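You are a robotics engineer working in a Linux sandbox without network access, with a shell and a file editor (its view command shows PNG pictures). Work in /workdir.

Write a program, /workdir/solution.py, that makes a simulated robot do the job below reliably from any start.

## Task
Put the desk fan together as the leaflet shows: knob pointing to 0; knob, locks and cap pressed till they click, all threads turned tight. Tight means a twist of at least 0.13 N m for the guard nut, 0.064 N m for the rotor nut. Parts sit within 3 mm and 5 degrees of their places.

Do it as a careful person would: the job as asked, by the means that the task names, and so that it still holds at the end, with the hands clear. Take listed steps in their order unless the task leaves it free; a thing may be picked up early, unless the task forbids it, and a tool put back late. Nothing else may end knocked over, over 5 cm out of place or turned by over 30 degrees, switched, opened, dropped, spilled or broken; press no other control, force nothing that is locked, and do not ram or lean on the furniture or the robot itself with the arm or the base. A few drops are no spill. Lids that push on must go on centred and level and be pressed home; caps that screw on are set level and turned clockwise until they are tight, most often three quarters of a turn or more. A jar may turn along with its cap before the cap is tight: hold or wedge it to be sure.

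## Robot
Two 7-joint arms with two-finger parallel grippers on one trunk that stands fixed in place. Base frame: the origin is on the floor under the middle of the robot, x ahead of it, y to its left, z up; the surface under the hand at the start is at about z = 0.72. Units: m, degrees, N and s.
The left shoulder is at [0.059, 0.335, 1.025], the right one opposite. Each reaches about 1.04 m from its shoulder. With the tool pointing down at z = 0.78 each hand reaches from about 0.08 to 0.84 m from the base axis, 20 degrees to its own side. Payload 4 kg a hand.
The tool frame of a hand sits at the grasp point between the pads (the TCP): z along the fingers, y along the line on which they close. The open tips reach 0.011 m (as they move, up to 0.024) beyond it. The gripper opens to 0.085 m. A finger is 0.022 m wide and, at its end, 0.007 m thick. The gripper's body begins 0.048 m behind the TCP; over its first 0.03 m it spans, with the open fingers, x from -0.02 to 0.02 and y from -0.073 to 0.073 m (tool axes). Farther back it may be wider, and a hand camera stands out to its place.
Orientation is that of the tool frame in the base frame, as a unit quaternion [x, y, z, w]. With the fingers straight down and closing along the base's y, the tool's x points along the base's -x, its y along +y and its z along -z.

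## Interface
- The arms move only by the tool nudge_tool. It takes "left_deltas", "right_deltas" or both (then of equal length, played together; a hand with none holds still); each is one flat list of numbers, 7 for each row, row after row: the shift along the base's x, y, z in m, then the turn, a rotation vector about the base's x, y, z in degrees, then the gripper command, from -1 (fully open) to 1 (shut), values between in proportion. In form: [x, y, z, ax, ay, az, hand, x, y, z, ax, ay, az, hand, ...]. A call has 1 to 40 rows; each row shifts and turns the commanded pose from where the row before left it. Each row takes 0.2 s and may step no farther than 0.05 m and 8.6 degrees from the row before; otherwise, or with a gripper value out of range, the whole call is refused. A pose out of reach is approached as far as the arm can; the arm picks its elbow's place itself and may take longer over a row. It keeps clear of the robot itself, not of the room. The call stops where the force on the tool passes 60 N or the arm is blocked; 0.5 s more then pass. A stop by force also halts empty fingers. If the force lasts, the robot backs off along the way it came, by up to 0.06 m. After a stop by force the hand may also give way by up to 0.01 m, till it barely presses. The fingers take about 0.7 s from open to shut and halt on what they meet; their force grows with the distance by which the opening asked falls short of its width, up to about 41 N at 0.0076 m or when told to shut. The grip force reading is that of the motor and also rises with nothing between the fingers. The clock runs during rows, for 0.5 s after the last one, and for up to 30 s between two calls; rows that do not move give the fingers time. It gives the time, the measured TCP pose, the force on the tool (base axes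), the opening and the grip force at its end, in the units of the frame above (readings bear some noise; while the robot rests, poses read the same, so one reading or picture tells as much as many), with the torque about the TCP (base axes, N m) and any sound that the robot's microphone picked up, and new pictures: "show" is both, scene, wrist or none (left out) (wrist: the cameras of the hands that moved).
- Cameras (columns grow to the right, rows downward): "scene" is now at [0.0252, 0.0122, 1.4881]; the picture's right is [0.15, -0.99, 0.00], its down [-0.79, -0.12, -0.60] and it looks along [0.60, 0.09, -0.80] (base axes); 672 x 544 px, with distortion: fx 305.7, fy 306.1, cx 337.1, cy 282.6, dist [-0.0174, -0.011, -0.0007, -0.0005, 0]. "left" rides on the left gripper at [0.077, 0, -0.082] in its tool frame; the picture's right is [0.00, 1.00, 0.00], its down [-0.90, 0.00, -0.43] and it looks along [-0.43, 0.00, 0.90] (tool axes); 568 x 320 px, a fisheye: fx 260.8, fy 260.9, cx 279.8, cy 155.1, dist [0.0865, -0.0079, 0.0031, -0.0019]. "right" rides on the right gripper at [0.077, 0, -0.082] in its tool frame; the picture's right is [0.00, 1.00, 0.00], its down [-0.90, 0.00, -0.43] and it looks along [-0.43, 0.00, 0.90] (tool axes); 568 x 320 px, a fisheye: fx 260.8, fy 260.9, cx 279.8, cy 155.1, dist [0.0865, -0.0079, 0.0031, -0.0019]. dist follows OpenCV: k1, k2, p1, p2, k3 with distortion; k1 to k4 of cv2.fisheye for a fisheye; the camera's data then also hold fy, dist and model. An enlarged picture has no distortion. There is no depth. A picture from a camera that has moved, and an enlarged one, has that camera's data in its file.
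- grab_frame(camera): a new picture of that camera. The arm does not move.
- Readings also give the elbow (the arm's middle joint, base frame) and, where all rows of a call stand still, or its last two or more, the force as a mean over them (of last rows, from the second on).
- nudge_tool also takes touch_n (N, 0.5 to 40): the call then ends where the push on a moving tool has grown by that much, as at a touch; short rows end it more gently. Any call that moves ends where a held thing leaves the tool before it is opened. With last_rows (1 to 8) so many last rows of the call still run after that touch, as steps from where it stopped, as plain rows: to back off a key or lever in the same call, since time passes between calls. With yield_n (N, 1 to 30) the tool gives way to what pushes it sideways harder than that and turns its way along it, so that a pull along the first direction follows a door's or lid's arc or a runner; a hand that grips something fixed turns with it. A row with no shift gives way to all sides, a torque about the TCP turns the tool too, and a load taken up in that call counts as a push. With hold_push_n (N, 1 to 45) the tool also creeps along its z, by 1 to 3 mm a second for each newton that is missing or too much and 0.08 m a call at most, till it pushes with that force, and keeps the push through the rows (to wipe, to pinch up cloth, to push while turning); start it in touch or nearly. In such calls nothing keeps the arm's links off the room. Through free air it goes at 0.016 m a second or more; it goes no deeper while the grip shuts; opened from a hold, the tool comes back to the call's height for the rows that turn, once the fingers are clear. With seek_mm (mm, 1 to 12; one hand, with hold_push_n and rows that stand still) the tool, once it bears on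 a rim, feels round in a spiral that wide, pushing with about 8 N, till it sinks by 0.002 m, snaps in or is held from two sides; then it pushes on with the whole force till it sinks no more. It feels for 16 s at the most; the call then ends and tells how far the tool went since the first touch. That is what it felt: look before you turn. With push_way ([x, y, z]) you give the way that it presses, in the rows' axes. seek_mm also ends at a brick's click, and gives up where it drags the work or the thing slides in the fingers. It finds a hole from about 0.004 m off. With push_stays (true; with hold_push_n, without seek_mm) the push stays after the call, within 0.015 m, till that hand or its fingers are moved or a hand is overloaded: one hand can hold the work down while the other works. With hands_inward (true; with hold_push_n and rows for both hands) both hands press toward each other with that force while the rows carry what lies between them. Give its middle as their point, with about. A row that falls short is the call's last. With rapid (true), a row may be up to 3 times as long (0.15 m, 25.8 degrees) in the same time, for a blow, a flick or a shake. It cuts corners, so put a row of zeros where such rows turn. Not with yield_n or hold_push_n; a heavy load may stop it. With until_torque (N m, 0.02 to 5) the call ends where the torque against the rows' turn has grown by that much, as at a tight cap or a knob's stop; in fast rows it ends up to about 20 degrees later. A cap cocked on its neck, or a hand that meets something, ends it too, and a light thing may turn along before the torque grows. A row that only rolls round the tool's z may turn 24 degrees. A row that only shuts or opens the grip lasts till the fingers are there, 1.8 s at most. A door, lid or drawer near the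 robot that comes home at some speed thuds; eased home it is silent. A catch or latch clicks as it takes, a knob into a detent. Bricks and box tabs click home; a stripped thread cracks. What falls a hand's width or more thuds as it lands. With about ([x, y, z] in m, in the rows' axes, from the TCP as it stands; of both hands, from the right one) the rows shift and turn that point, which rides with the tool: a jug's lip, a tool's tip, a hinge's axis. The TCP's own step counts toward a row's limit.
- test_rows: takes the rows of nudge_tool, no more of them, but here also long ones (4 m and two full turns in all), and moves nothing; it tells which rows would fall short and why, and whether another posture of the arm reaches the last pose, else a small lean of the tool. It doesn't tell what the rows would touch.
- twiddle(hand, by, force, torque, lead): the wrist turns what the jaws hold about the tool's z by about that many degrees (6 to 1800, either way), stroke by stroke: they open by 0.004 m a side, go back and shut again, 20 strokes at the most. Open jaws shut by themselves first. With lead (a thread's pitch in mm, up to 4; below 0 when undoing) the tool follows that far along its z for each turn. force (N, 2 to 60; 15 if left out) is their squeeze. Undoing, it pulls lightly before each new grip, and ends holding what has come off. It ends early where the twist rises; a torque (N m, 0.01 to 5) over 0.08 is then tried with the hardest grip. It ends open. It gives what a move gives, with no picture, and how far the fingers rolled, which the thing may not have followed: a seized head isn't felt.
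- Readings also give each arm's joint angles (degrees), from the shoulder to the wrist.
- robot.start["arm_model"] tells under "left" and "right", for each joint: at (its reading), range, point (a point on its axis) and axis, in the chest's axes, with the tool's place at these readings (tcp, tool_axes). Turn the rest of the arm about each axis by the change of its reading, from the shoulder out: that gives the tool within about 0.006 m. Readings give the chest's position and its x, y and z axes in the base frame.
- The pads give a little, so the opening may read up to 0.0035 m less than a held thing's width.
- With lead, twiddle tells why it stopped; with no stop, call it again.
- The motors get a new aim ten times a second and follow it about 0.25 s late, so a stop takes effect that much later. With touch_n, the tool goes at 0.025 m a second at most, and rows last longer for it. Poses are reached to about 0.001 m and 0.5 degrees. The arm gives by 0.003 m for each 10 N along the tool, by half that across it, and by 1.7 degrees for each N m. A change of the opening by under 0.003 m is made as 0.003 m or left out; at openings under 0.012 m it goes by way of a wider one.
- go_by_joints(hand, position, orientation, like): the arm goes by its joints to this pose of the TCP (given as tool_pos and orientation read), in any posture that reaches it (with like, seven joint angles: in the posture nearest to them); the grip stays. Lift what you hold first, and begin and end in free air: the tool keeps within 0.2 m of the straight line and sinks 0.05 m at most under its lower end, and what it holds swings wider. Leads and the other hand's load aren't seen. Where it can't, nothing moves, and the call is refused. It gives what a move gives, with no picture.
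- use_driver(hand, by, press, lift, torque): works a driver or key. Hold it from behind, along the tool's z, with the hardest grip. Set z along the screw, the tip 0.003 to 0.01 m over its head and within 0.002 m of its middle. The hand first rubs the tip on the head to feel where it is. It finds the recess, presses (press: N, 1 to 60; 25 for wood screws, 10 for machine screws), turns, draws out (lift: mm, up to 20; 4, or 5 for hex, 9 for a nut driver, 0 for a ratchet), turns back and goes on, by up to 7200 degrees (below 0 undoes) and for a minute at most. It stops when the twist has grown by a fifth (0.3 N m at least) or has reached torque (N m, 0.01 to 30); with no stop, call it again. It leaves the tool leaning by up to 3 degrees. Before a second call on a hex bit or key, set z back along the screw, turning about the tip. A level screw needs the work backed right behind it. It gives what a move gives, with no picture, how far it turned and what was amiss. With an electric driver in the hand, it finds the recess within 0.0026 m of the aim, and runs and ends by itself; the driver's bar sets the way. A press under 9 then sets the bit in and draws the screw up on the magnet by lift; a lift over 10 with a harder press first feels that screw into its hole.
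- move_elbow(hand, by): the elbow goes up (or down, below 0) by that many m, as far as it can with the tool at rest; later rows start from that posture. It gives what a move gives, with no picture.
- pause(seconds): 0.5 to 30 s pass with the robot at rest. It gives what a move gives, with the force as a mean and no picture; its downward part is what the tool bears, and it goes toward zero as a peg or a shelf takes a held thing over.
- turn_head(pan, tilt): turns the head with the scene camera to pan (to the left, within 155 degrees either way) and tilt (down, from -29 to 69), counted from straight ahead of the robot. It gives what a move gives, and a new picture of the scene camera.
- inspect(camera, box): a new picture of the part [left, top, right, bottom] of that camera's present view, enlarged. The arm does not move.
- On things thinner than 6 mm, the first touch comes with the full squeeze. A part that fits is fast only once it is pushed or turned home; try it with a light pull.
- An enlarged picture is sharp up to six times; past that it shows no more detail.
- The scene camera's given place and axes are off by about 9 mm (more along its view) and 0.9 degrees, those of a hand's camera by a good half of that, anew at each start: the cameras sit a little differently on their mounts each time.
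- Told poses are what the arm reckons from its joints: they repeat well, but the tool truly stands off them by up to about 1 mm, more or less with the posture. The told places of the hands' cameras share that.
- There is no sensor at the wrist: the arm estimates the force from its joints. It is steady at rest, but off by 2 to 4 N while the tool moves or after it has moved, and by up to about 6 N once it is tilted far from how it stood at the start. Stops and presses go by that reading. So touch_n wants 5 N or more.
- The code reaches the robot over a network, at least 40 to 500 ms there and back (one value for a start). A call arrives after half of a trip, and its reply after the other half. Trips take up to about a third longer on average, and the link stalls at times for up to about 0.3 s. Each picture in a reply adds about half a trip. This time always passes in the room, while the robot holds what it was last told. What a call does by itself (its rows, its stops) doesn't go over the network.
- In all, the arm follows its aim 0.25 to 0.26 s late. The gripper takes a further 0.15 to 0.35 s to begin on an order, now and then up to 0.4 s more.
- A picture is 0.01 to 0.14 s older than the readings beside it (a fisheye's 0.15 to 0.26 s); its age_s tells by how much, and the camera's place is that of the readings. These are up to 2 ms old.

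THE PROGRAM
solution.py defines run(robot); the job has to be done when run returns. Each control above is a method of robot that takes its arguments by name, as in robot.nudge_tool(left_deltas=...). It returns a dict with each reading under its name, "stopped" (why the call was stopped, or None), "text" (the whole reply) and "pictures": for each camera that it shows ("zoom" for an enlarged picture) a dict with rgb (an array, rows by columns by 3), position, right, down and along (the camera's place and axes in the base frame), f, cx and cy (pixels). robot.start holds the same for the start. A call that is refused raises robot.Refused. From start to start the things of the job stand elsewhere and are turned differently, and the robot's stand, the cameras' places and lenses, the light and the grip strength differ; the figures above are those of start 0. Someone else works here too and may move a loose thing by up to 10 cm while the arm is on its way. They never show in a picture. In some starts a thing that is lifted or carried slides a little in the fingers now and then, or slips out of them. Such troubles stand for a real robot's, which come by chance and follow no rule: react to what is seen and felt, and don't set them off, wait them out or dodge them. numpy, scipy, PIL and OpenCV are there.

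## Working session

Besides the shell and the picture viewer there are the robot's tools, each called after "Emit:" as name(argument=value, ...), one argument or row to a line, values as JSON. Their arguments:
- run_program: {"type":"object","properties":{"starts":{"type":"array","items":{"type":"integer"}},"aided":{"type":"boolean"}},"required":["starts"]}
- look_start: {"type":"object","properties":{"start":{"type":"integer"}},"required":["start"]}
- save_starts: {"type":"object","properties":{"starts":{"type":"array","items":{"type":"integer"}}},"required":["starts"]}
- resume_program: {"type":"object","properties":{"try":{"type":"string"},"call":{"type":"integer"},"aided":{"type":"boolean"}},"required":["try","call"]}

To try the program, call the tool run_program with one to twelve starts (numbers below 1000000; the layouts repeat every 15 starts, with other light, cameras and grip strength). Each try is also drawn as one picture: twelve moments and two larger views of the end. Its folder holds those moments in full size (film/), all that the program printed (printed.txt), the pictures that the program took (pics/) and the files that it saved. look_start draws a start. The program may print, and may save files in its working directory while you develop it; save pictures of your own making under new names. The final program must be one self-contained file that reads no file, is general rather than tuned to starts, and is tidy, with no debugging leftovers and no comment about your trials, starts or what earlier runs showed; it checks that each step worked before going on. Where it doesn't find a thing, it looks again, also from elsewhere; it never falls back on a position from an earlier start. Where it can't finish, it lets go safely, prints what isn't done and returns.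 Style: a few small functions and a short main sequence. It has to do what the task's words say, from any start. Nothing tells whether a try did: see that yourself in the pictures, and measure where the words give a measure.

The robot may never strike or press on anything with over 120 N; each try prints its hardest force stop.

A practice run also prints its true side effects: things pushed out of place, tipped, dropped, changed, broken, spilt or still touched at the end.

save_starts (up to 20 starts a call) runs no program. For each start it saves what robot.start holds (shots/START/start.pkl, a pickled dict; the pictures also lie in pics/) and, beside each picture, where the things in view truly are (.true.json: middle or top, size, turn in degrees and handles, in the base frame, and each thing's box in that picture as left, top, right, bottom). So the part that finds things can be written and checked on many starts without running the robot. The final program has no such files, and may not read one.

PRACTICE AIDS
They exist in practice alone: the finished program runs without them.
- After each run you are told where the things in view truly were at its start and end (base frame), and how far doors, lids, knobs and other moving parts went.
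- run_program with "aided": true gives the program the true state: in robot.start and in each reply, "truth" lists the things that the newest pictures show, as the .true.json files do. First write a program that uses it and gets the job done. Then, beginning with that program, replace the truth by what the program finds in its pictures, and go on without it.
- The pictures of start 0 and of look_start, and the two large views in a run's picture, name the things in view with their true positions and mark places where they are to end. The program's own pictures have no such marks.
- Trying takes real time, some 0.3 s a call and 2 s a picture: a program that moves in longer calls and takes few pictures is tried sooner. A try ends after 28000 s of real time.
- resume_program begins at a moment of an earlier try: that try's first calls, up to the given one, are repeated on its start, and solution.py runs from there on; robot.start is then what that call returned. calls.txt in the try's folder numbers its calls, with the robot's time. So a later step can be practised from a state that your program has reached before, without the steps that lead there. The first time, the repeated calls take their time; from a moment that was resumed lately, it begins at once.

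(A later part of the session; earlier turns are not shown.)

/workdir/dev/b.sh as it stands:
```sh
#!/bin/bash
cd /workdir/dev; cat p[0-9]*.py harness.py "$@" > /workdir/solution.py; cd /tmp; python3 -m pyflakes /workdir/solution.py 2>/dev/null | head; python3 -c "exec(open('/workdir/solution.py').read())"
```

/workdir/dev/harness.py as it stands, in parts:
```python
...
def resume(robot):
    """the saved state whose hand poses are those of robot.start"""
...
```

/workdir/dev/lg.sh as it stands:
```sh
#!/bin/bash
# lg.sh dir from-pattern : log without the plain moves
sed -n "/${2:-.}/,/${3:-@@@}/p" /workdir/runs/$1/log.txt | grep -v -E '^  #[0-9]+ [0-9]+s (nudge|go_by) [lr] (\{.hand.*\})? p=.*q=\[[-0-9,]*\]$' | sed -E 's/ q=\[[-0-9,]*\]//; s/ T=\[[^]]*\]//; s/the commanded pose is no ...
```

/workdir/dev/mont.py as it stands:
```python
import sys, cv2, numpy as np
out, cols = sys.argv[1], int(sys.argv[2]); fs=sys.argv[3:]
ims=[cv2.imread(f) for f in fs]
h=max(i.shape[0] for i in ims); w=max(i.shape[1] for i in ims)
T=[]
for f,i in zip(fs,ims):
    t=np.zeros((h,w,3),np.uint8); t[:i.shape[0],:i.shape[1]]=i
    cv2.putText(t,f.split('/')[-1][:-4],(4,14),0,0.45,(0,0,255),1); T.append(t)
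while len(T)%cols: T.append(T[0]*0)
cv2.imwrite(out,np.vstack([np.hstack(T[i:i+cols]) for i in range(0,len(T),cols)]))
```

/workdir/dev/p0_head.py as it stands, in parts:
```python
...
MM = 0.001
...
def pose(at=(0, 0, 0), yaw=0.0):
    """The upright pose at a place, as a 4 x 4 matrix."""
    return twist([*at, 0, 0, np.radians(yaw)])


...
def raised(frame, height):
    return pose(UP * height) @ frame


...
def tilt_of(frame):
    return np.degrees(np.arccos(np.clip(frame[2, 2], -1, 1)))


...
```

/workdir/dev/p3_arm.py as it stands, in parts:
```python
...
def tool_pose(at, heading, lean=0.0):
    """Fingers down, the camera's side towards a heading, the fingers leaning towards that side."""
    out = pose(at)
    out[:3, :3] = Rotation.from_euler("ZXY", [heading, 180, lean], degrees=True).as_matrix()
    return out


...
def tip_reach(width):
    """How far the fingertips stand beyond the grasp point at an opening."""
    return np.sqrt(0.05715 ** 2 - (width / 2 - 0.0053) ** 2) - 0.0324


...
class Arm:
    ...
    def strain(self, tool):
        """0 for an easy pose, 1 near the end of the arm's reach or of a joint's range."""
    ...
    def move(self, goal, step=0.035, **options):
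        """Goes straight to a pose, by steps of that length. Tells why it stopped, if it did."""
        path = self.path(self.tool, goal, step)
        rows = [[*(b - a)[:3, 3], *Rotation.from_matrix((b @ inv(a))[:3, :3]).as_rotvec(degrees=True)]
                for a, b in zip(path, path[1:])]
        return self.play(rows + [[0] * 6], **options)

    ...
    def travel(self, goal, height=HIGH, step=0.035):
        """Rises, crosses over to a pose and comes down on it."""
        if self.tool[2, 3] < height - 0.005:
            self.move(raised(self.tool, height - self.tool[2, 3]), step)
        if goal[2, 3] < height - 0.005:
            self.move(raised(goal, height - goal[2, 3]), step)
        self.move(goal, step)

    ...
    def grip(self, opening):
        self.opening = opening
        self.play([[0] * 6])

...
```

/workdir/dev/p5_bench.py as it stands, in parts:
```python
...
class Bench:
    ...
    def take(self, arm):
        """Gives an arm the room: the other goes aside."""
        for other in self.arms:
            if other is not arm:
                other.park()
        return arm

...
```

View /tmp/m.png

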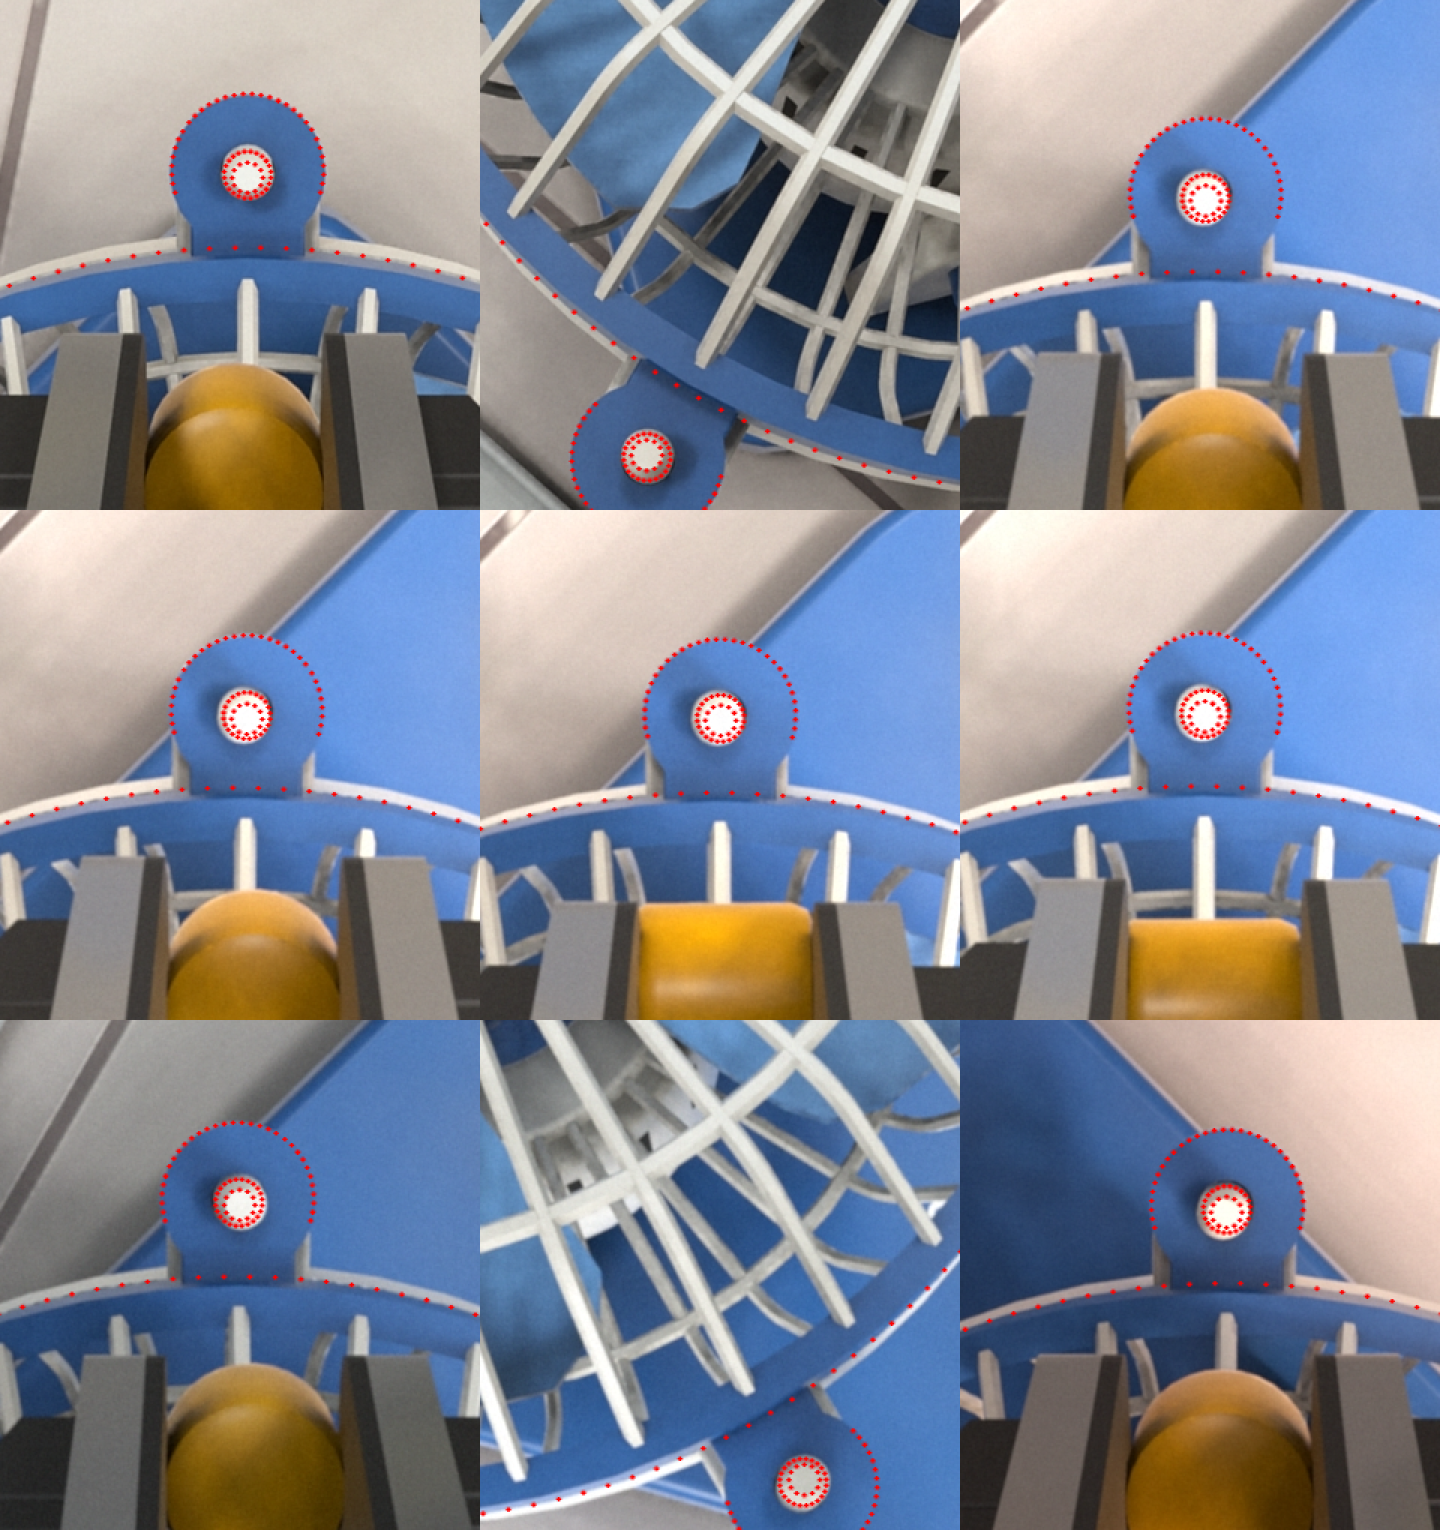

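```bash
cd /workdir/runs; for d in 0{1,2}*_start*; do [ -f $d/log.txt ] && awk -v d=$d '/^plan/{p=$0; sub(/cost.* at /,"",p)} /left the tool|slipped out/{if($1!="TROUBLE"){s=$0; sub(/ F=.*q=\[[-0-9,]*\]/,"",s); print d, p, "|", substr(s,1,170)} else print d, "   TROUBLE", p}' $d/log.txt; done | sed -E 's/yaw.*tilt \([^)]*\)//' | cut -c1-230
```

```text
017_start20 plan front guard cost 0.02 left open 66 lean 10 roll -13 17 strain 0.00 0.00 room 71.9 16.1 seat yaw 90 |   #320 948s nudge l  p=[549.0,-168.3,911.4] h=-58.1 stopped in row 6 (left hand): the held thing left the tool; 
017_start20    TROUBLE plan front guard cost 0.02 left open 66 lean 10 roll -13 17 strain 0.00 0.00 room 71.9 16.1 seat yaw 90
018_start20 plan lock cost 2.42 right open 30 lean 30 roll -3 -26 strain 0.00 0.40 room 2.3 4.8 seat yaw 45 |   #472 1070s nudge r  p=[737.7,-243.2,964.5] h=1.3 heard: thud stopped in row 4 (right hand): the held thing left the to
018_start20    TROUBLE plan lock cost 2.42 right open 30 lean 30 roll -3 -26 strain 0.00 0.40 room 2.3 4.8 seat yaw 45
023_start102 plan front guard (552.4,-169.8,724.1)  |   #237 766s nudge l  p=[549.6,-167.6,901.8] h=-45.1 stopped in row 6 (left hand): the held thing left the tool; the commanded pose is now the measured one
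023_start102    TROUBLE plan front guard (552.4,-169.8,724.1) 
024_start104 plan rotor nut (726.4,280.5,724.0)  |   #212 516s nudge l  p=[725.5,278.4,901.4] h=-89.0 heard: thud stopped in row 7 (left hand): the held thing left the tool; the commanded pose is now the measured one
024_start104    TROUBLE plan rotor nut (726.4,280.5,724.0) 
024_start105 plan front guard (503.0,-169.3,724.2)  |   #254 843s nudge l  p=[506.7,-39.4,958.0] h=-30.9 heard: thud stopped in row 7 (left hand): the held thing left the tool; the commanded pose is now the measured one
024_start105    TROUBLE plan front guard (503.0,-169.3,724.2) 
024_start107 plan lock (731.4,-163.1,724.0)  |   #309 900s nudge r  p=[723.0,-163.2,921.1] h=0.1 heard: thud stopped in row 7 (right hand): the held thing left the tool; the commanded pose is now the measured one
024_start107    TROUBLE plan lock (731.4,-163.1,724.0) 
024_start107 plan lock (739.4,-218.5,724.0)  |   #401 1124s nudge r  p=[734.6,-218.0,902.1] h=0.3 heard: thud stopped in row 7 (right hand): the held thing left the tool; the commanded pose is now the measured one
024_start107    TROUBLE plan lock (739.4,-218.5,724.0) 
024_start107 plan lock (634.8,-164.1,724.0)  |   #423 1183s nudge l  p=[629.5,-161.0,761.3] h=-29.8 stopped in row 1 (left hand): the held thing left the tool; the commanded pose is now the measured one
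024_start107 plan lock (680.5,-172.5,724.0)  |   #534 1453s nudge r  p=[676.5,-172.8,836.1] h=0.1 stopped in row 3 (right hand): the held thing left the tool; the commanded pose is now the measured one
024_start107    TROUBLE plan lock (680.5,-172.5,724.0) 
024_start111 plan knob (726.7,-155.9,724.0)  |   #80 148s nudge r  p=[723.8,-164.1,877.9] h=69.3 stopped in row 6 (right hand): the held thing left the tool; the commanded pose is now the measured one
024_start111    TROUBLE plan knob (726.7,-155.9,724.0) 
```

```bash
cd /workdir/dev; W=150 ./lg.sh 024_start111 "=== survey" | head -40; echo; W=150 ./lg.sh 024_start104 "=== s3" | head -40
```

```text
=== survey call 67 t=125
plan knob cost 0.24 right open 42 lean 20 roll 55 -48 strain 0.00 0.00 room 11.0 5.7 seat yaw 0 at (726.7,-155.9,724.0) yaw -0.7 tilt (0.0,0.0)
fit f0072_45_knob 0.94 (727.4,-155.9,724.1) yaw -0.5 tilt (0.0,0.0) moved [0.7, -0.0, 0.1] 0.2
  #74 140s nudge r {'touch_n': 8} p=[724.4,-163.0,774.1] h=69.6 F=[-1.1,-1.2,2.2] w=42.0 g=0.0
  #75 142s nudge r {'touch_n': 7} p=[724.1,-163.7,753.6] h=69.3 F=[-1.8,-0.4,3.2] w=42.0 g=0.1
fit f0076_46_knob 0.91 (727.6,-155.3,723.8) yaw -0.6 tilt (0.0,0.0) moved [0.1, 0.6, -0.3] -0.1
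fit f0076_47_knob 0.72 (727.3,-156.1,722.1) yaw -0.7 tilt (0.0,0.0) moved [-0.3, -0.8, -1.7] -0.2
fit f0079_48_knob 0.76 (726.7,-155.6,752.9) yaw -0.3 tilt (-0.0,-0.2) moved [-0.4, 1.1, 0.1] 0.5
fit f0079_49_knob 0.88 (726.7,-155.3,754.4) yaw -1.1 tilt (0.1,0.2) moved [-0.4, 1.4, 1.5] -0.4
fit f0079_50_knob 0.88 (726.7,-155.3,754.4) yaw -1.3 tilt (0.1,0.2) moved [-0.0, 0.0, 0.1] -0.2
  #80 148s nudge r  p=[723.8,-164.1,877.9] h=69.3 F=[-0.8,-1.2,1.7] w=0.0 g=38.1 stopped in row 6 (right hand): the held thing left the tool; 
TROUBLE the part slipped out of the fingers
fit f0086_51_base 0.81 (602.2,50.5,720.4) yaw -77.0 tilt (0.0,0.0) moved [-0.5, -0.4, 0.4] 0.3
fan base (602.2,50.4,720.6) yaw -77.0 tilt (0.0,0.0) 0.83
overview cap ([739.0, -258.0, 724.0], 0.88)
overview knob
overview lock ([673.0, -203.0, 724.0], 0.8) ([625.0, -233.0, 724.0], 0.77)
overview lock ([625.0, -233.0, 724.0], 0.77)
overview cap ([739.0, -257.0, 724.0], 0.86)
overview knob
overview lock ([672.0, -203.0, 724.0], 0.82) ([625.0, -233.0, 724.0], 0.77)
overview lock ([625.0, -233.0, 724.0], 0.77)
  #95 178s turn_ r {'pan': 0,'tilt': 50} p=[380.5,-500.2,1040.3] h=-30.0 F=[0.1,-0.7,2.1] w=85.2 g=0.1
overview knob ([823.0, -20.0, 720.0], 0.4) ([897.0, -25.0, 720.0], 0.33)
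overview knob ([822.0, -19.0, 720.0], 0.33)
overview knob
fit f0108_52_tray 0.70 (589.0,305.6,720.3) yaw -265.4 tilt (0.0,0.0) moved [2.4, -0.2, 0.0] 0.0
overview rear guard ([498.0, 299.0, 724.0], 0.92) ([469.0, 250.0, 724.0], 0.34)
overview knob
overview knob
fit f0114_53_tray 0.84 (580.9,-227.5,720.2) yaw -269.0 tilt (0.0,0.0) moved [-0.0, 0.4, -0.1] -0.2
overview front guard ([493.0, -229.0, 724.0], 0.88)
overview knob
fit f0116_54_tray 0.77 (580.7,-228.1,720.2) yaw -268.9 tilt (0.0,0.0) moved [-0.2, -0.6, 0.0] 0.1
overview knob
overview rotor ([693.0, 349.0, 724.0], 0.88)
overview knob
fit f0122_55_tray 0.88 (583.3,304.6,720.3) yaw -265.5 tilt (0.0,0.0) moved [-5.7, -1.0, -0.0] -0.1
overview rotor ([693.0, 348.0, 724.0], 0.88)
overview guard nut ([657.0, 223.0, 724.0], 0.86)

=== s3 call 201 t=498
plan rotor nut cost 0.48 left open 42 lean 0 roll -85 5 strain 0.28 0.00 room 15.1 4.4 seat yaw -165 at (726.4,280.5,724.0) yaw 0.3 tilt (0.0,0.0)
fit f0204_99_rotornut 0.88 (726.1,280.0,723.5) yaw 1.0 tilt (0.0,0.0) moved [-0.3, -0.5, -0.5] 0.7
  #206 508s nudge l {'touch_n': 8} p=[725.9,281.1,771.4] h=-88.9 F=[1.8,-0.6,1.3] w=42.5 g=0.1
  #207 510s nudge l {'touch_n': 7} p=[725.6,280.2,751.5] h=-88.9 F=[0.9,-0.3,0.7] w=42.5 g=0.0
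fit f0208_00_rotornut 0.74 (726.0,280.3,723.6) yaw 1.0 tilt (0.0,0.0) moved [-0.1, 0.3, 0.1] -0.0
fit f0208_01_rotornut 0.73 (726.1,279.9,724.0) yaw 1.0 tilt (0.0,0.0) moved [0.1, -0.4, 0.3] 0.0
fit f0211_02_rotornut 0.68 (725.3,280.0,753.8) yaw 1.0 tilt (-0.0,-0.1) moved [-0.6, 0.6, 0.0] -0.0
fit f0211_03_rotornut 0.75 (725.3,280.7,753.1) yaw 1.0 tilt (0.0,-0.7) moved [-0.6, 1.3, -0.7] -0.0
fit f0211_04_rotornut 0.75 (725.3,280.8,753.0) yaw 1.0 tilt (0.0,-0.7) moved [-0.0, 0.0, -0.0] -0.0
  #212 516s nudge l  p=[725.5,278.4,901.4] h=-89.0 F=[1.2,-1.6,0.5] w=0.0 g=38.1 heard: thud stopped in row 7 (left hand): the held thing left the too
TROUBLE the part slipped out of the fingers
fit f0216_05_rearguard 0.65 (579.6,77.0,819.9) yaw -36.5 tilt (0.0,0.0) moved [-0.2, 0.8, -0.1] 0.0
fan rear guard (579.6,77.0,819.9) yaw -36.5 tilt (0.0,0.0) 0.65
overview rotor nut ([691.0, 234.0, 720.0], 0.34) ([762.0, 333.0, 724.0], 0.31)
overview rotor nut ([691.0, 236.0, 720.0], 0.39) ([762.0, 333.0, 724.0], 0.32) ([786.0, 317.0, 720.0], 0.31)
  #223 532s turn_ r {'pan': 0,'tilt': 50} p=[379.9,-499.9,1040.0] h=-29.9 F=[0.9,0.4,-0.5] w=85.0 g=0.1
overview rotor nut ([690.0, 60.0, 720.0], 0.35) ([655.0, 42.0, 720.0], 0.33)
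overview rotor nut ([661.0, 51.0, 720.0], 0.38) ([663.0, 37.0, 720.0], 0.35) ([698.0, 58.0, 720.0], 0.34)
fit f0232_06_tray 0.73 (584.5,366.6,720.4) yaw -269.0 tilt (0.0,0.0) moved [-0.7, 0.4, -0.1] -0.0
overview rotor nut
fit f0234_07_tray 0.75 (587.9,366.5,720.4) yaw -269.0 tilt (0.0,0.0) moved [3.4, -0.0, 0.0] -0.0
overview rotor nut
overview rotor nut ([593.0, 174.0, 720.0], 0.41) ([621.0, -39.0, 720.0], 0.4) ([519.0, 13.0, 720.0], 0.36)
fit f0240_08_tray 0.89 (589.5,-171.7,720.8) yaw 89.7 tilt (0.0,0.0) moved [-1.8, 1.1, -0.1] 0.1
overview front guard ([502.0, -171.0, 725.0], 0.91)
overview rotor nut
overview rotor nut
fit f0246_09_tray 0.85 (585.0,366.0,720.4) yaw -269.0 tilt (0.0,0.0) moved [-2.8, -0.5, 0.0] 0.1
overview rotor nut ([767.0, 330.0, 724.0], 0.39) ([712.0, 498.0, 720.0], 0.37) ([688.0, 495.0, 720.0], 0.34)
overview rotor nut ([766.0, 336.0, 724.0], 0.4)
overview rotor nut ([830.0, 61.0, 720.0], 0.51) ([831.0, 55.0, 720.0], 0.51) ([829.0, 97.0, 720.0], 0.46)
plan rotor nut cost 504.37 left open 36 lean 20 roll -150 -69 strain 1.00 0.10 room -27.7 4.0 seat yaw -150 at (830.2,61.1,720.0) yaw 10.2 tilt (0.0,0
  #251 576s nudge l  p=[723.6,62.9,977.4] h=-78.1 F=[1.5,-1.6,1.2] w=35.5 g=0.2 left hand out of reach, approached as far as the arm can: row 10 (row 
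  #252 576s nudge l  p=[723.7,63.2,974.7] h=-79.5 F=[1.5,-1.8,0.4] w=35.5 g=0.1 left hand out of reach, approached as far as the arm can: row 1 (row 1
fit f0253_10_rotornut 0.33 (829.4,59.8,720.0) yaw 12.1 tilt (0.0,0.0) moved [-0.8, -1.3, -0.1] 1.9
TROUBLE the rotor nut is not where it was
fit f0255_11_rearguard 0.65 (580.6,75.6,820.1) yaw -36.3 tilt (0.0,0.0) moved [1.0, -1.4, 0.1] 0.2
fan rear guard (580.6,75.6,820.2) yaw -36.3 tilt (0.0,0.0) 0.65
overview rotor nut ([902.0, -57.0, 720.0], 0.5) ([892.0, -47.0, 720.0], 0.49) ([896.0, -68.0, 720.0], 0.48)
```

```bash
cd /workdir/runs; python3 /workdir/dev/mont.py /tmp/m.png 3 024_start111/v0090.png 024_start104/v0220.png 024_start107/v0413.png 024_start107/v0546.png 024_start105/v0262.png 024_start105/v0266.png 2>&1 | tail -1; ls 024_start111/v00[89]*.png 024_start104/v02[12]*.png 024_start107/v04[01]*.png 024_start107/v05[34]*.png 024_start105/v02[56]*.png
```

```text
AttributeError: 'NoneType' object has no attribute 'shape'
024_start104/v0211.png
024_start104/v0216.png
024_start104/v0218.png
024_start104/v0220.png
024_start104/v0228.png
024_start105/v0252.png
024_start105/v0258.png
024_start105/v0262.png
024_start105/v0264.png
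024_start107/v0400.png
024_start107/v0407.png
024_start107/v0411.png
024_start107/v0413.png
024_start107/v0418.png
024_start107/v0530.png
024_start107/v0533.png
024_start107/v0540.png
024_start107/v0544.png
024_start107/v0546.png
024_start107/v0549.png
024_start111/v0086.png
024_start111/v0090.png
024_start111/v0092.png
```

```bash
cd /workdir/runs; python3 /workdir/dev/mont.py /tmp/m.png 3 024_start111/v0090.png 024_start104/v0220.png 024_start107/v0413.png 024_start107/v0546.png 024_start105/v0262.png 024_start105/v0264.png
```

```text
(no output)
```

View /tmp/m.png

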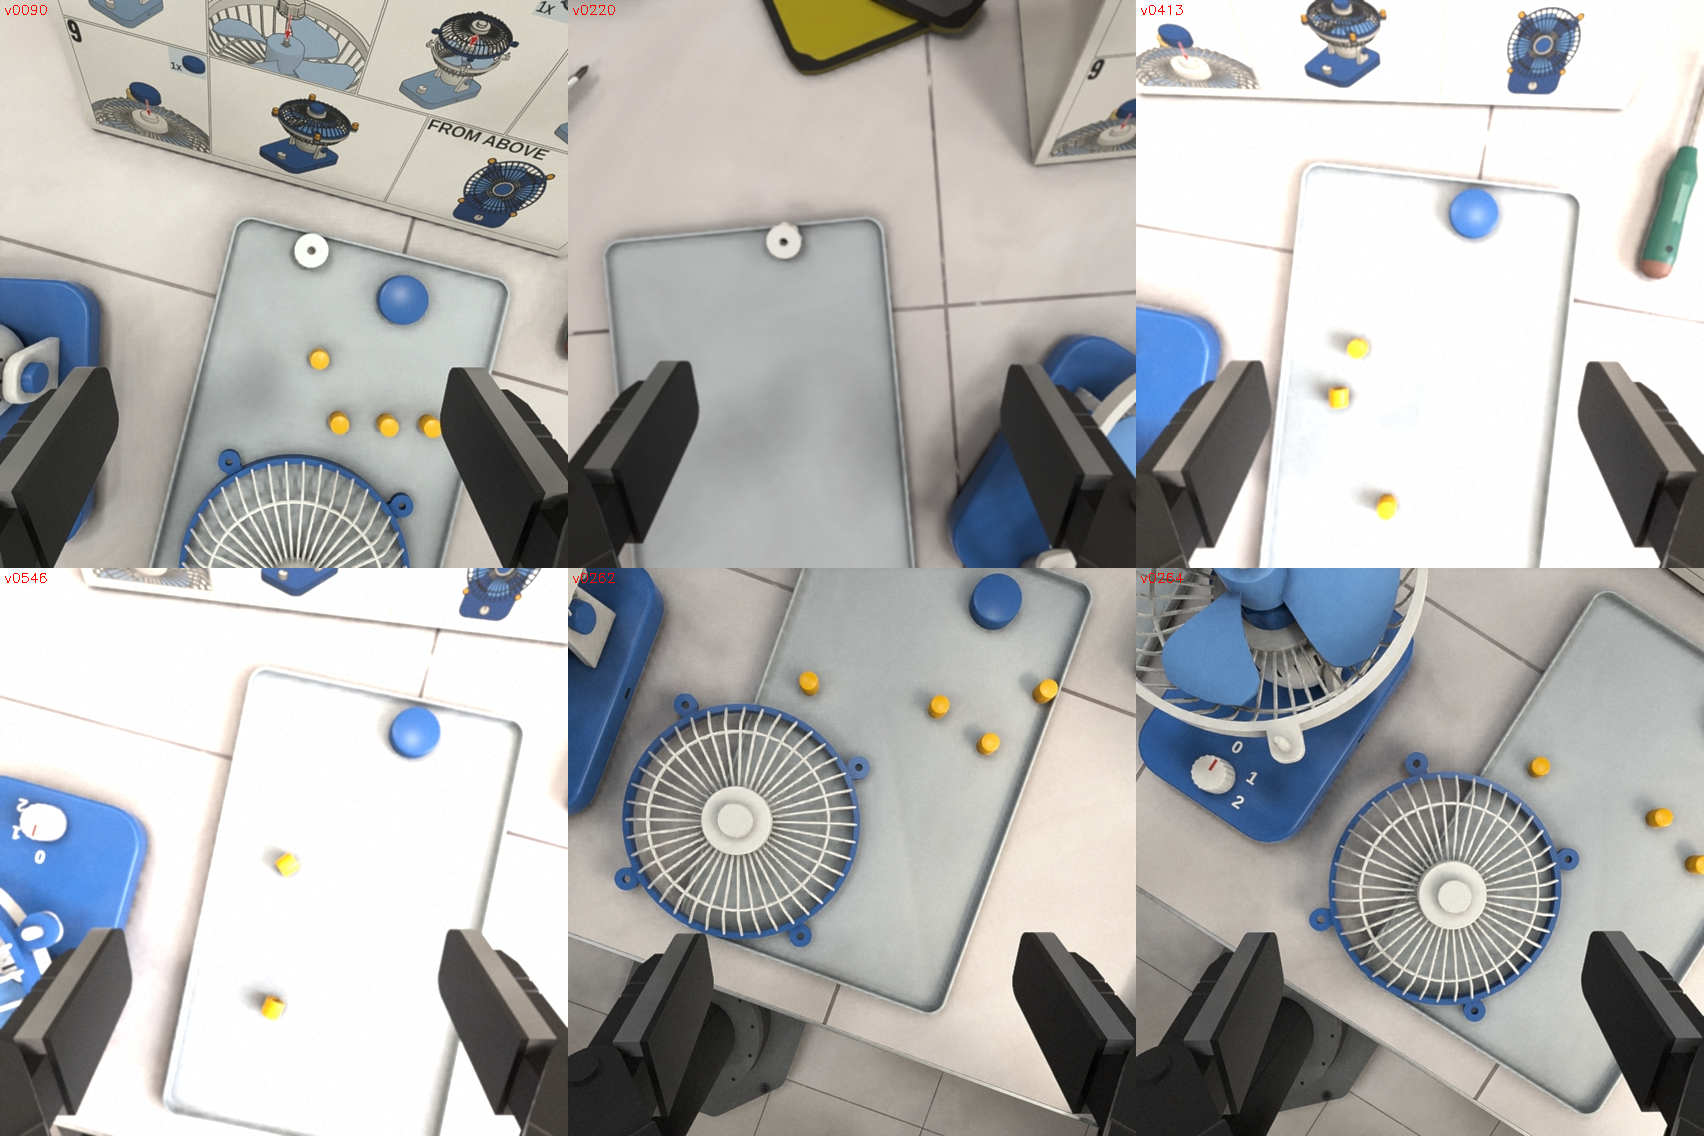

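```bash
cd /workdir/dev; grep -E "^(===|trays|overview)" /workdir/runs/024_start106/log.txt | cut -c1-200 | head -40; grep -E "^mount" /workdir/runs/024_start106/log.txt | cut -c1-160; grep -E "^(===|trays)" /workdir/runs/024_start110/log.txt | cut -c1-200; cat ed.py
```

```text
overview rear guard ([507.0, -236.0, 724.0], 0.33) ([544.0, -165.0, 724.0], 0.31)
overview front guard ([548.0, -221.0, 724.0], 0.92)
overview rotor
overview guard nut
overview cap
overview knob
overview rotor nut
overview lock
overview lock
overview lock
overview lock
overview rear guard
overview rotor
overview guard nut
overview cap ([777.0, -296.0, 724.0], 0.84)
overview knob ([747.0, -129.0, 724.0], 0.79) ([758.0, -121.0, 724.0], 0.46)
overview rotor nut
overview lock ([731.0, -202.0, 724.0], 0.84) ([697.0, -247.0, 724.0], 0.71) ([694.0, -282.0, 724.0], 0.66)
overview lock ([697.0, -247.0, 724.0], 0.71) ([694.0, -282.0, 724.0], 0.66) ([638.0, -352.0, 720.0], 0.45)
overview lock ([694.0, -282.0, 724.0], 0.66) ([638.0, -352.0, 720.0], 0.45)
overview lock ([638.0, -352.0, 720.0], 0.45)
overview rear guard ([551.0, 314.0, 724.0], 0.92) ([511.0, 273.0, 724.0], 0.31)
overview rotor
overview guard nut
overview rotor nut
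overview lock
overview rotor ([750.0, 343.0, 724.0], 0.86)
overview guard nut ([702.0, 222.0, 724.0], 0.9)
overview rotor nut ([777.0, 219.0, 724.0], 0.76) ([610.0, 231.0, 724.0], 0.36) ([617.0, 390.0, 724.0], 0.34)
overview lock
trays (636.1,-220.6,720.1) yaw -269.7 tilt (0.0,0.0) (639.4,311.6,720.3) yaw 88.3 tilt (0.0,0.0) scene [-17.0664  -4.1446   5.2284   0.       0.       0.    ] missing ['lock']
=== survey call 59 t=136
=== s0 call 102 t=206
=== s1 call 131 t=258
=== s2 call 167 t=497
=== s3 call 195 t=542
=== s4 call 238 t=776
=== s5 call 268 t=824
=== s6 call 307 t=905
=== s7 call 351 t=993
mount left 8 [ 4.4196  1.2013  6.3274 -3.6343 -4.5507  3.7477] (591.5,93.3,720.0) yaw -2.9 tilt (0.0,0.0) [[0.0, -0.2, -0.3], [-0.1, -0.0, 0.4], [0.3, 0.0, -0.0
mount right 8 [ 0.6748  6.7269  6.8005  5.0702 -7.0558  1.332 ] (591.1,94.1,720.0) yaw -3.0 tilt (0.0,0.0) [[-0.3, -0.1, -0.3], [0.1, 0.7, -0.4], [-0.2, 0.0, -0
trays (641.2,-172.2,720.3) yaw 89.9 tilt (0.0,0.0) (640.1,369.5,720.4) yaw -270.0 tilt (0.0,0.0) scene [  7.1025  15.3939 -14.9317   0.       0.       0.    ] missing []
=== survey call 63 t=130
=== s0 call 108 t=198
=== s1 call 137 t=244
=== s2 call 173 t=480
=== s3 call 213 t=543
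=== s4 call 255 t=777
=== s5 call 283 t=815
=== s6 call 323 t=896
=== s7 call 362 t=967
=== s8 call 408 t=1040
=== s9 call 447 t=1099
=== s10 call 489 t=1162
def sub(fn, a, b, n=1):
    s=open(fn).read(); assert a in s, (fn,a); open(fn,'w').write(s.replace(a,b) if n==0 else s.replace(a,b,n))
```

```bash
cd /workdir/runs/024_start106; ls film | head -20; ls pics | head -12; python3 /workdir/dev/mont.py /tmp/m.png 2 pics/$(ls pics | grep scene.png | head -1) $(ls film/*.png film/*.jpg 2>/dev/null | head -1)
```

```text
00_0s.png
01_39s.png
02_65s.png
03_104s.png
04_136s.png
05_197s.png
06_251s.png
07_485s.png
08_652s.png
09_947s.png
10_1082s.png
11_1217s.png
000_left.json
000_left.png
000_right.json
000_right.png
000_scene.json
000_scene.png
007_scene.json
007_scene.png
008_zoom.json
008_zoom.png
009_zoom.json
009_zoom.png
```

View /tmp/m.png

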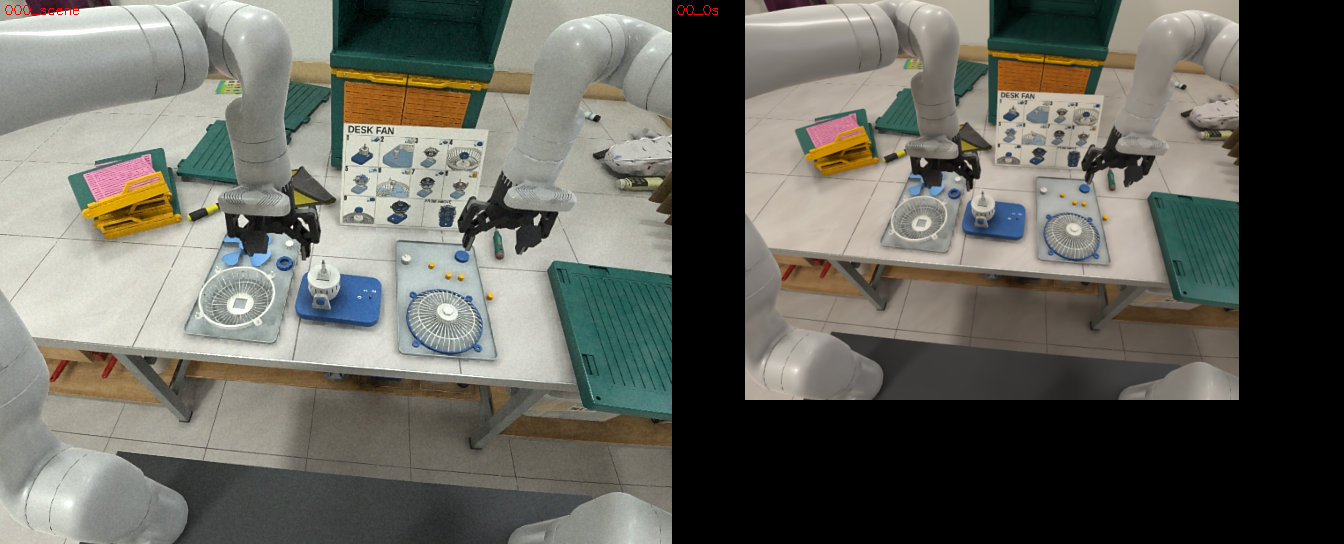

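```bash
cd /workdir/dev; cat > e_lean.py <<'E'
def run(robot):
    bench = resume(robot)
    arm = bench.take(bench.arms[0])
    arm.grip(0.02)
    for at_, head, leans in (((0.56, 0.37), 0, (-30, -40, -45, -50, -55, -60)), ((0.75, 0.37), 0, (60, 65, 70, 75, 80))):
        arm.travel(tool_pose((*at_, 0.9), head, 0), 0.95)
        for lean in leans:
            tip = tool_pose((*at_, 0.724 + 0.011 * abs(np.sin(np.radians(lean)))), head, lean) @ pose((0, 0, -tip_reach(arm.width)))
            arm.move(raised(tip, 0.08)); arm.move(raised(tip, 0.05))
            stop = arm.move(raised(tip, -0.003), 2 * MM, touch_n=6)
            print(lean, 'strain %.2f' % arm.strain(tip), 'touch at %.1f' % ((arm.tool - tip)[2, 3] * 1000), 'lean now %.1f' % (180 - tilt_of(arm.tool)), arm.force, arm.reply['left_wrist_torque'], np.round(arm.reply['left_joint angles']), (stop or '')[:60])
            arm.move(raised(tip, 0.08))
    arm.move(tool_pose((0.7, 0.37, 0.95), 0, 20))
E
./b.sh e_lean.py
```

```text
(no output)
```

Emit:
resume_program(
  try="024_start110",
  call=255,
  aided=true,
)

```text
start 110: the program ran to its end; ended at 887 s after 52 calls; force stops 0; side effects: none; picture: runs/025_start110/film.png
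truly, at the start (base frame, m): desk fan base middle [0.585, 0.096, 0.798], turned -32.0 degrees; rear fan guard middle [0.552, 0.37, 0.753], turned -90.0 degrees; fan rotor middle [0.75, 0.405, 0.737], turned -45.0 degrees; front fan guard middle [0.552, -0.17, 0.748], turned -90.0 degrees; speed knob middle [0.771, -0.071, 0.732], turned -45.0 degrees; guard nut middle [0.705, 0.282, 0.731], turned -90.0 degrees; rotor nut middle [0.78, 0.282, 0.732], turned -90.0 degrees; guard lock middle [0.673, -0.093, 0.731], turned -166.0 degrees; guard lock middle [0.756, -0.3, 0.727], turned -129.0 degrees; guard lock middle [0.615, -0.304, 0.727], turned 111.0 degrees; guard lock middle [0.718, -0.133, 0.731], turned -70.0 degrees; centre cap middle [0.796, -0.242, 0.73], turned 153.0 degrees; guard draining tray middle [0.64, -0.17, 0.726], turned -90.0 degrees; rotor draining tray middle [0.64, 0.37, 0.726], turned -90.0 degrees
truly, at the end (base frame, m): desk fan base middle [0.583, 0.098, 0.798], turned -35.0 degrees; rear fan guard middle [0.607, 0.131, 0.849], turned -126.0 degrees; fan rotor middle [0.606, 0.131, 0.855], turned -35.0 degrees; front fan guard middle [0.552, -0.17, 0.748], turned -90.0 degrees; speed knob middle [0.536, 0.031, 0.757], turned -34.0 degrees; guard nut middle [0.607, 0.131, 0.832], turned 165.0 degrees; rotor nut middle [0.607, 0.131, 0.876], turned -65.0 degrees; guard lock middle [0.673, -0.093, 0.731], turned -166.0 degrees; guard lock middle [0.756, -0.3, 0.727], turned -129.0 degrees; guard lock middle [0.615, -0.304, 0.727], turned 111.0 degrees; guard lock middle [0.718, -0.133, 0.731], turned -70.0 degrees; centre cap middle [0.796, -0.242, 0.73], turned 153.0 degrees; rotor draining tray middle [0.64, 0.37, 0.726], turned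 -90.0 degrees; screwdriver middle [0.918, 0.551, 0.733], turned 42.0 degrees; cabinet top panel middle [0.534, -0.715, 0.74], turned -94.0 degrees; right pink door pivot pin middle [0.708, 0.799, 0.866], slid to -0.0 (shut 0.0, open 0.008)
truly, parts that move: right pink door pivot pin slides from 0 (shut) to 8 (open) mm: -0 at the start, -0 to -0 on the way, -0 at the end; right orange cabinet door turns from 0 (shut) to 150 (open) degrees: 0 at the start, 0 to 0 on the way, 0 at the end
-30 strain 0.30 touch at -0.7 lean now 30.0 [-0.7 -0.3  2.3] [-0.2, -0.09, 0.01] [-3. 70.  2. 50. -0. 91.  4.] 
-40 strain 1.54 touch at -0.6 lean now 39.8 [-0.2  0.5 -0.3] [-0.27, 0.19, 0.22] [ -3.  82.   3.  26.  -0. 112.   4.] 
-45 strain 2.07 touch at 52.9 lean now 40.4 [-0.3  0.1 -1.3] [-0.28, 0.08, 0.08] [ -4.  79.  -5.  24.   6. 118.   2.] 
-50 strain 2.23 touch at 10.6 lean now 43.7 [-0.2  0.8 -1.4] [-0.34, 0.07, 0.21] [ -3.  84.   3.  23.   0. 117.   4.] 
-55 strain 2.39 touch at 24.6 lean now 43.3 [ 0.9  0.7 -0.8] [-0.45, 0.06, 0.15] [ -1.  82.  11.  25.  -6. 117.   7.] 
-60 strain 2.55 touch at 10.5 lean now 46.9 [ 0.7  0.  -1.1] [-0.23, 0.0, -0.02] [ -2.  84.   4.  25.   0. 118.   5.] 
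60 strain 0.00 touch at -0.1 lean now 60.2 [ 0.7 -0.3  2.4] [0.05, 0.28, 0.09] [-18.  65. -16. 111.   2. -54.  16.] stopped in row 28 (left hand): the force on the tool changed
65 strain 0.00 touch at -0.1 lean now 65.3 [-0.5  0.6  4.6] [-0.13, 0.21, -0.05] [-18.  69. -16. 112.   5. -64.  16.] 
70 strain 0.00 touch at 1.4 lean now 69.2 [ 0.4 -1.4  2.1] [0.03, 0.22, 0.2] [-18.  72. -16. 112.   7. -70.  16.] stopped in row 28 (left hand): the force on the tool changed
75 strain 0.00 touch at 11.8 lean now 74.6 [-2.4  0.1  4.9] [-0.11, 0.73, 0.09] [-18.  75. -15. 112.   9. -78.  16.] stopped in row 23 (left hand): the force on the tool changed
80 strain 0.00 touch at 22.2 lean now 79.7 [-1.2 -0.3  2.6] [-0.14, 0.45, 0.17] [-18.  78. -14. 112.  11. -86.  15.] stopped in row 17 (left hand): the force on the tool changed
```

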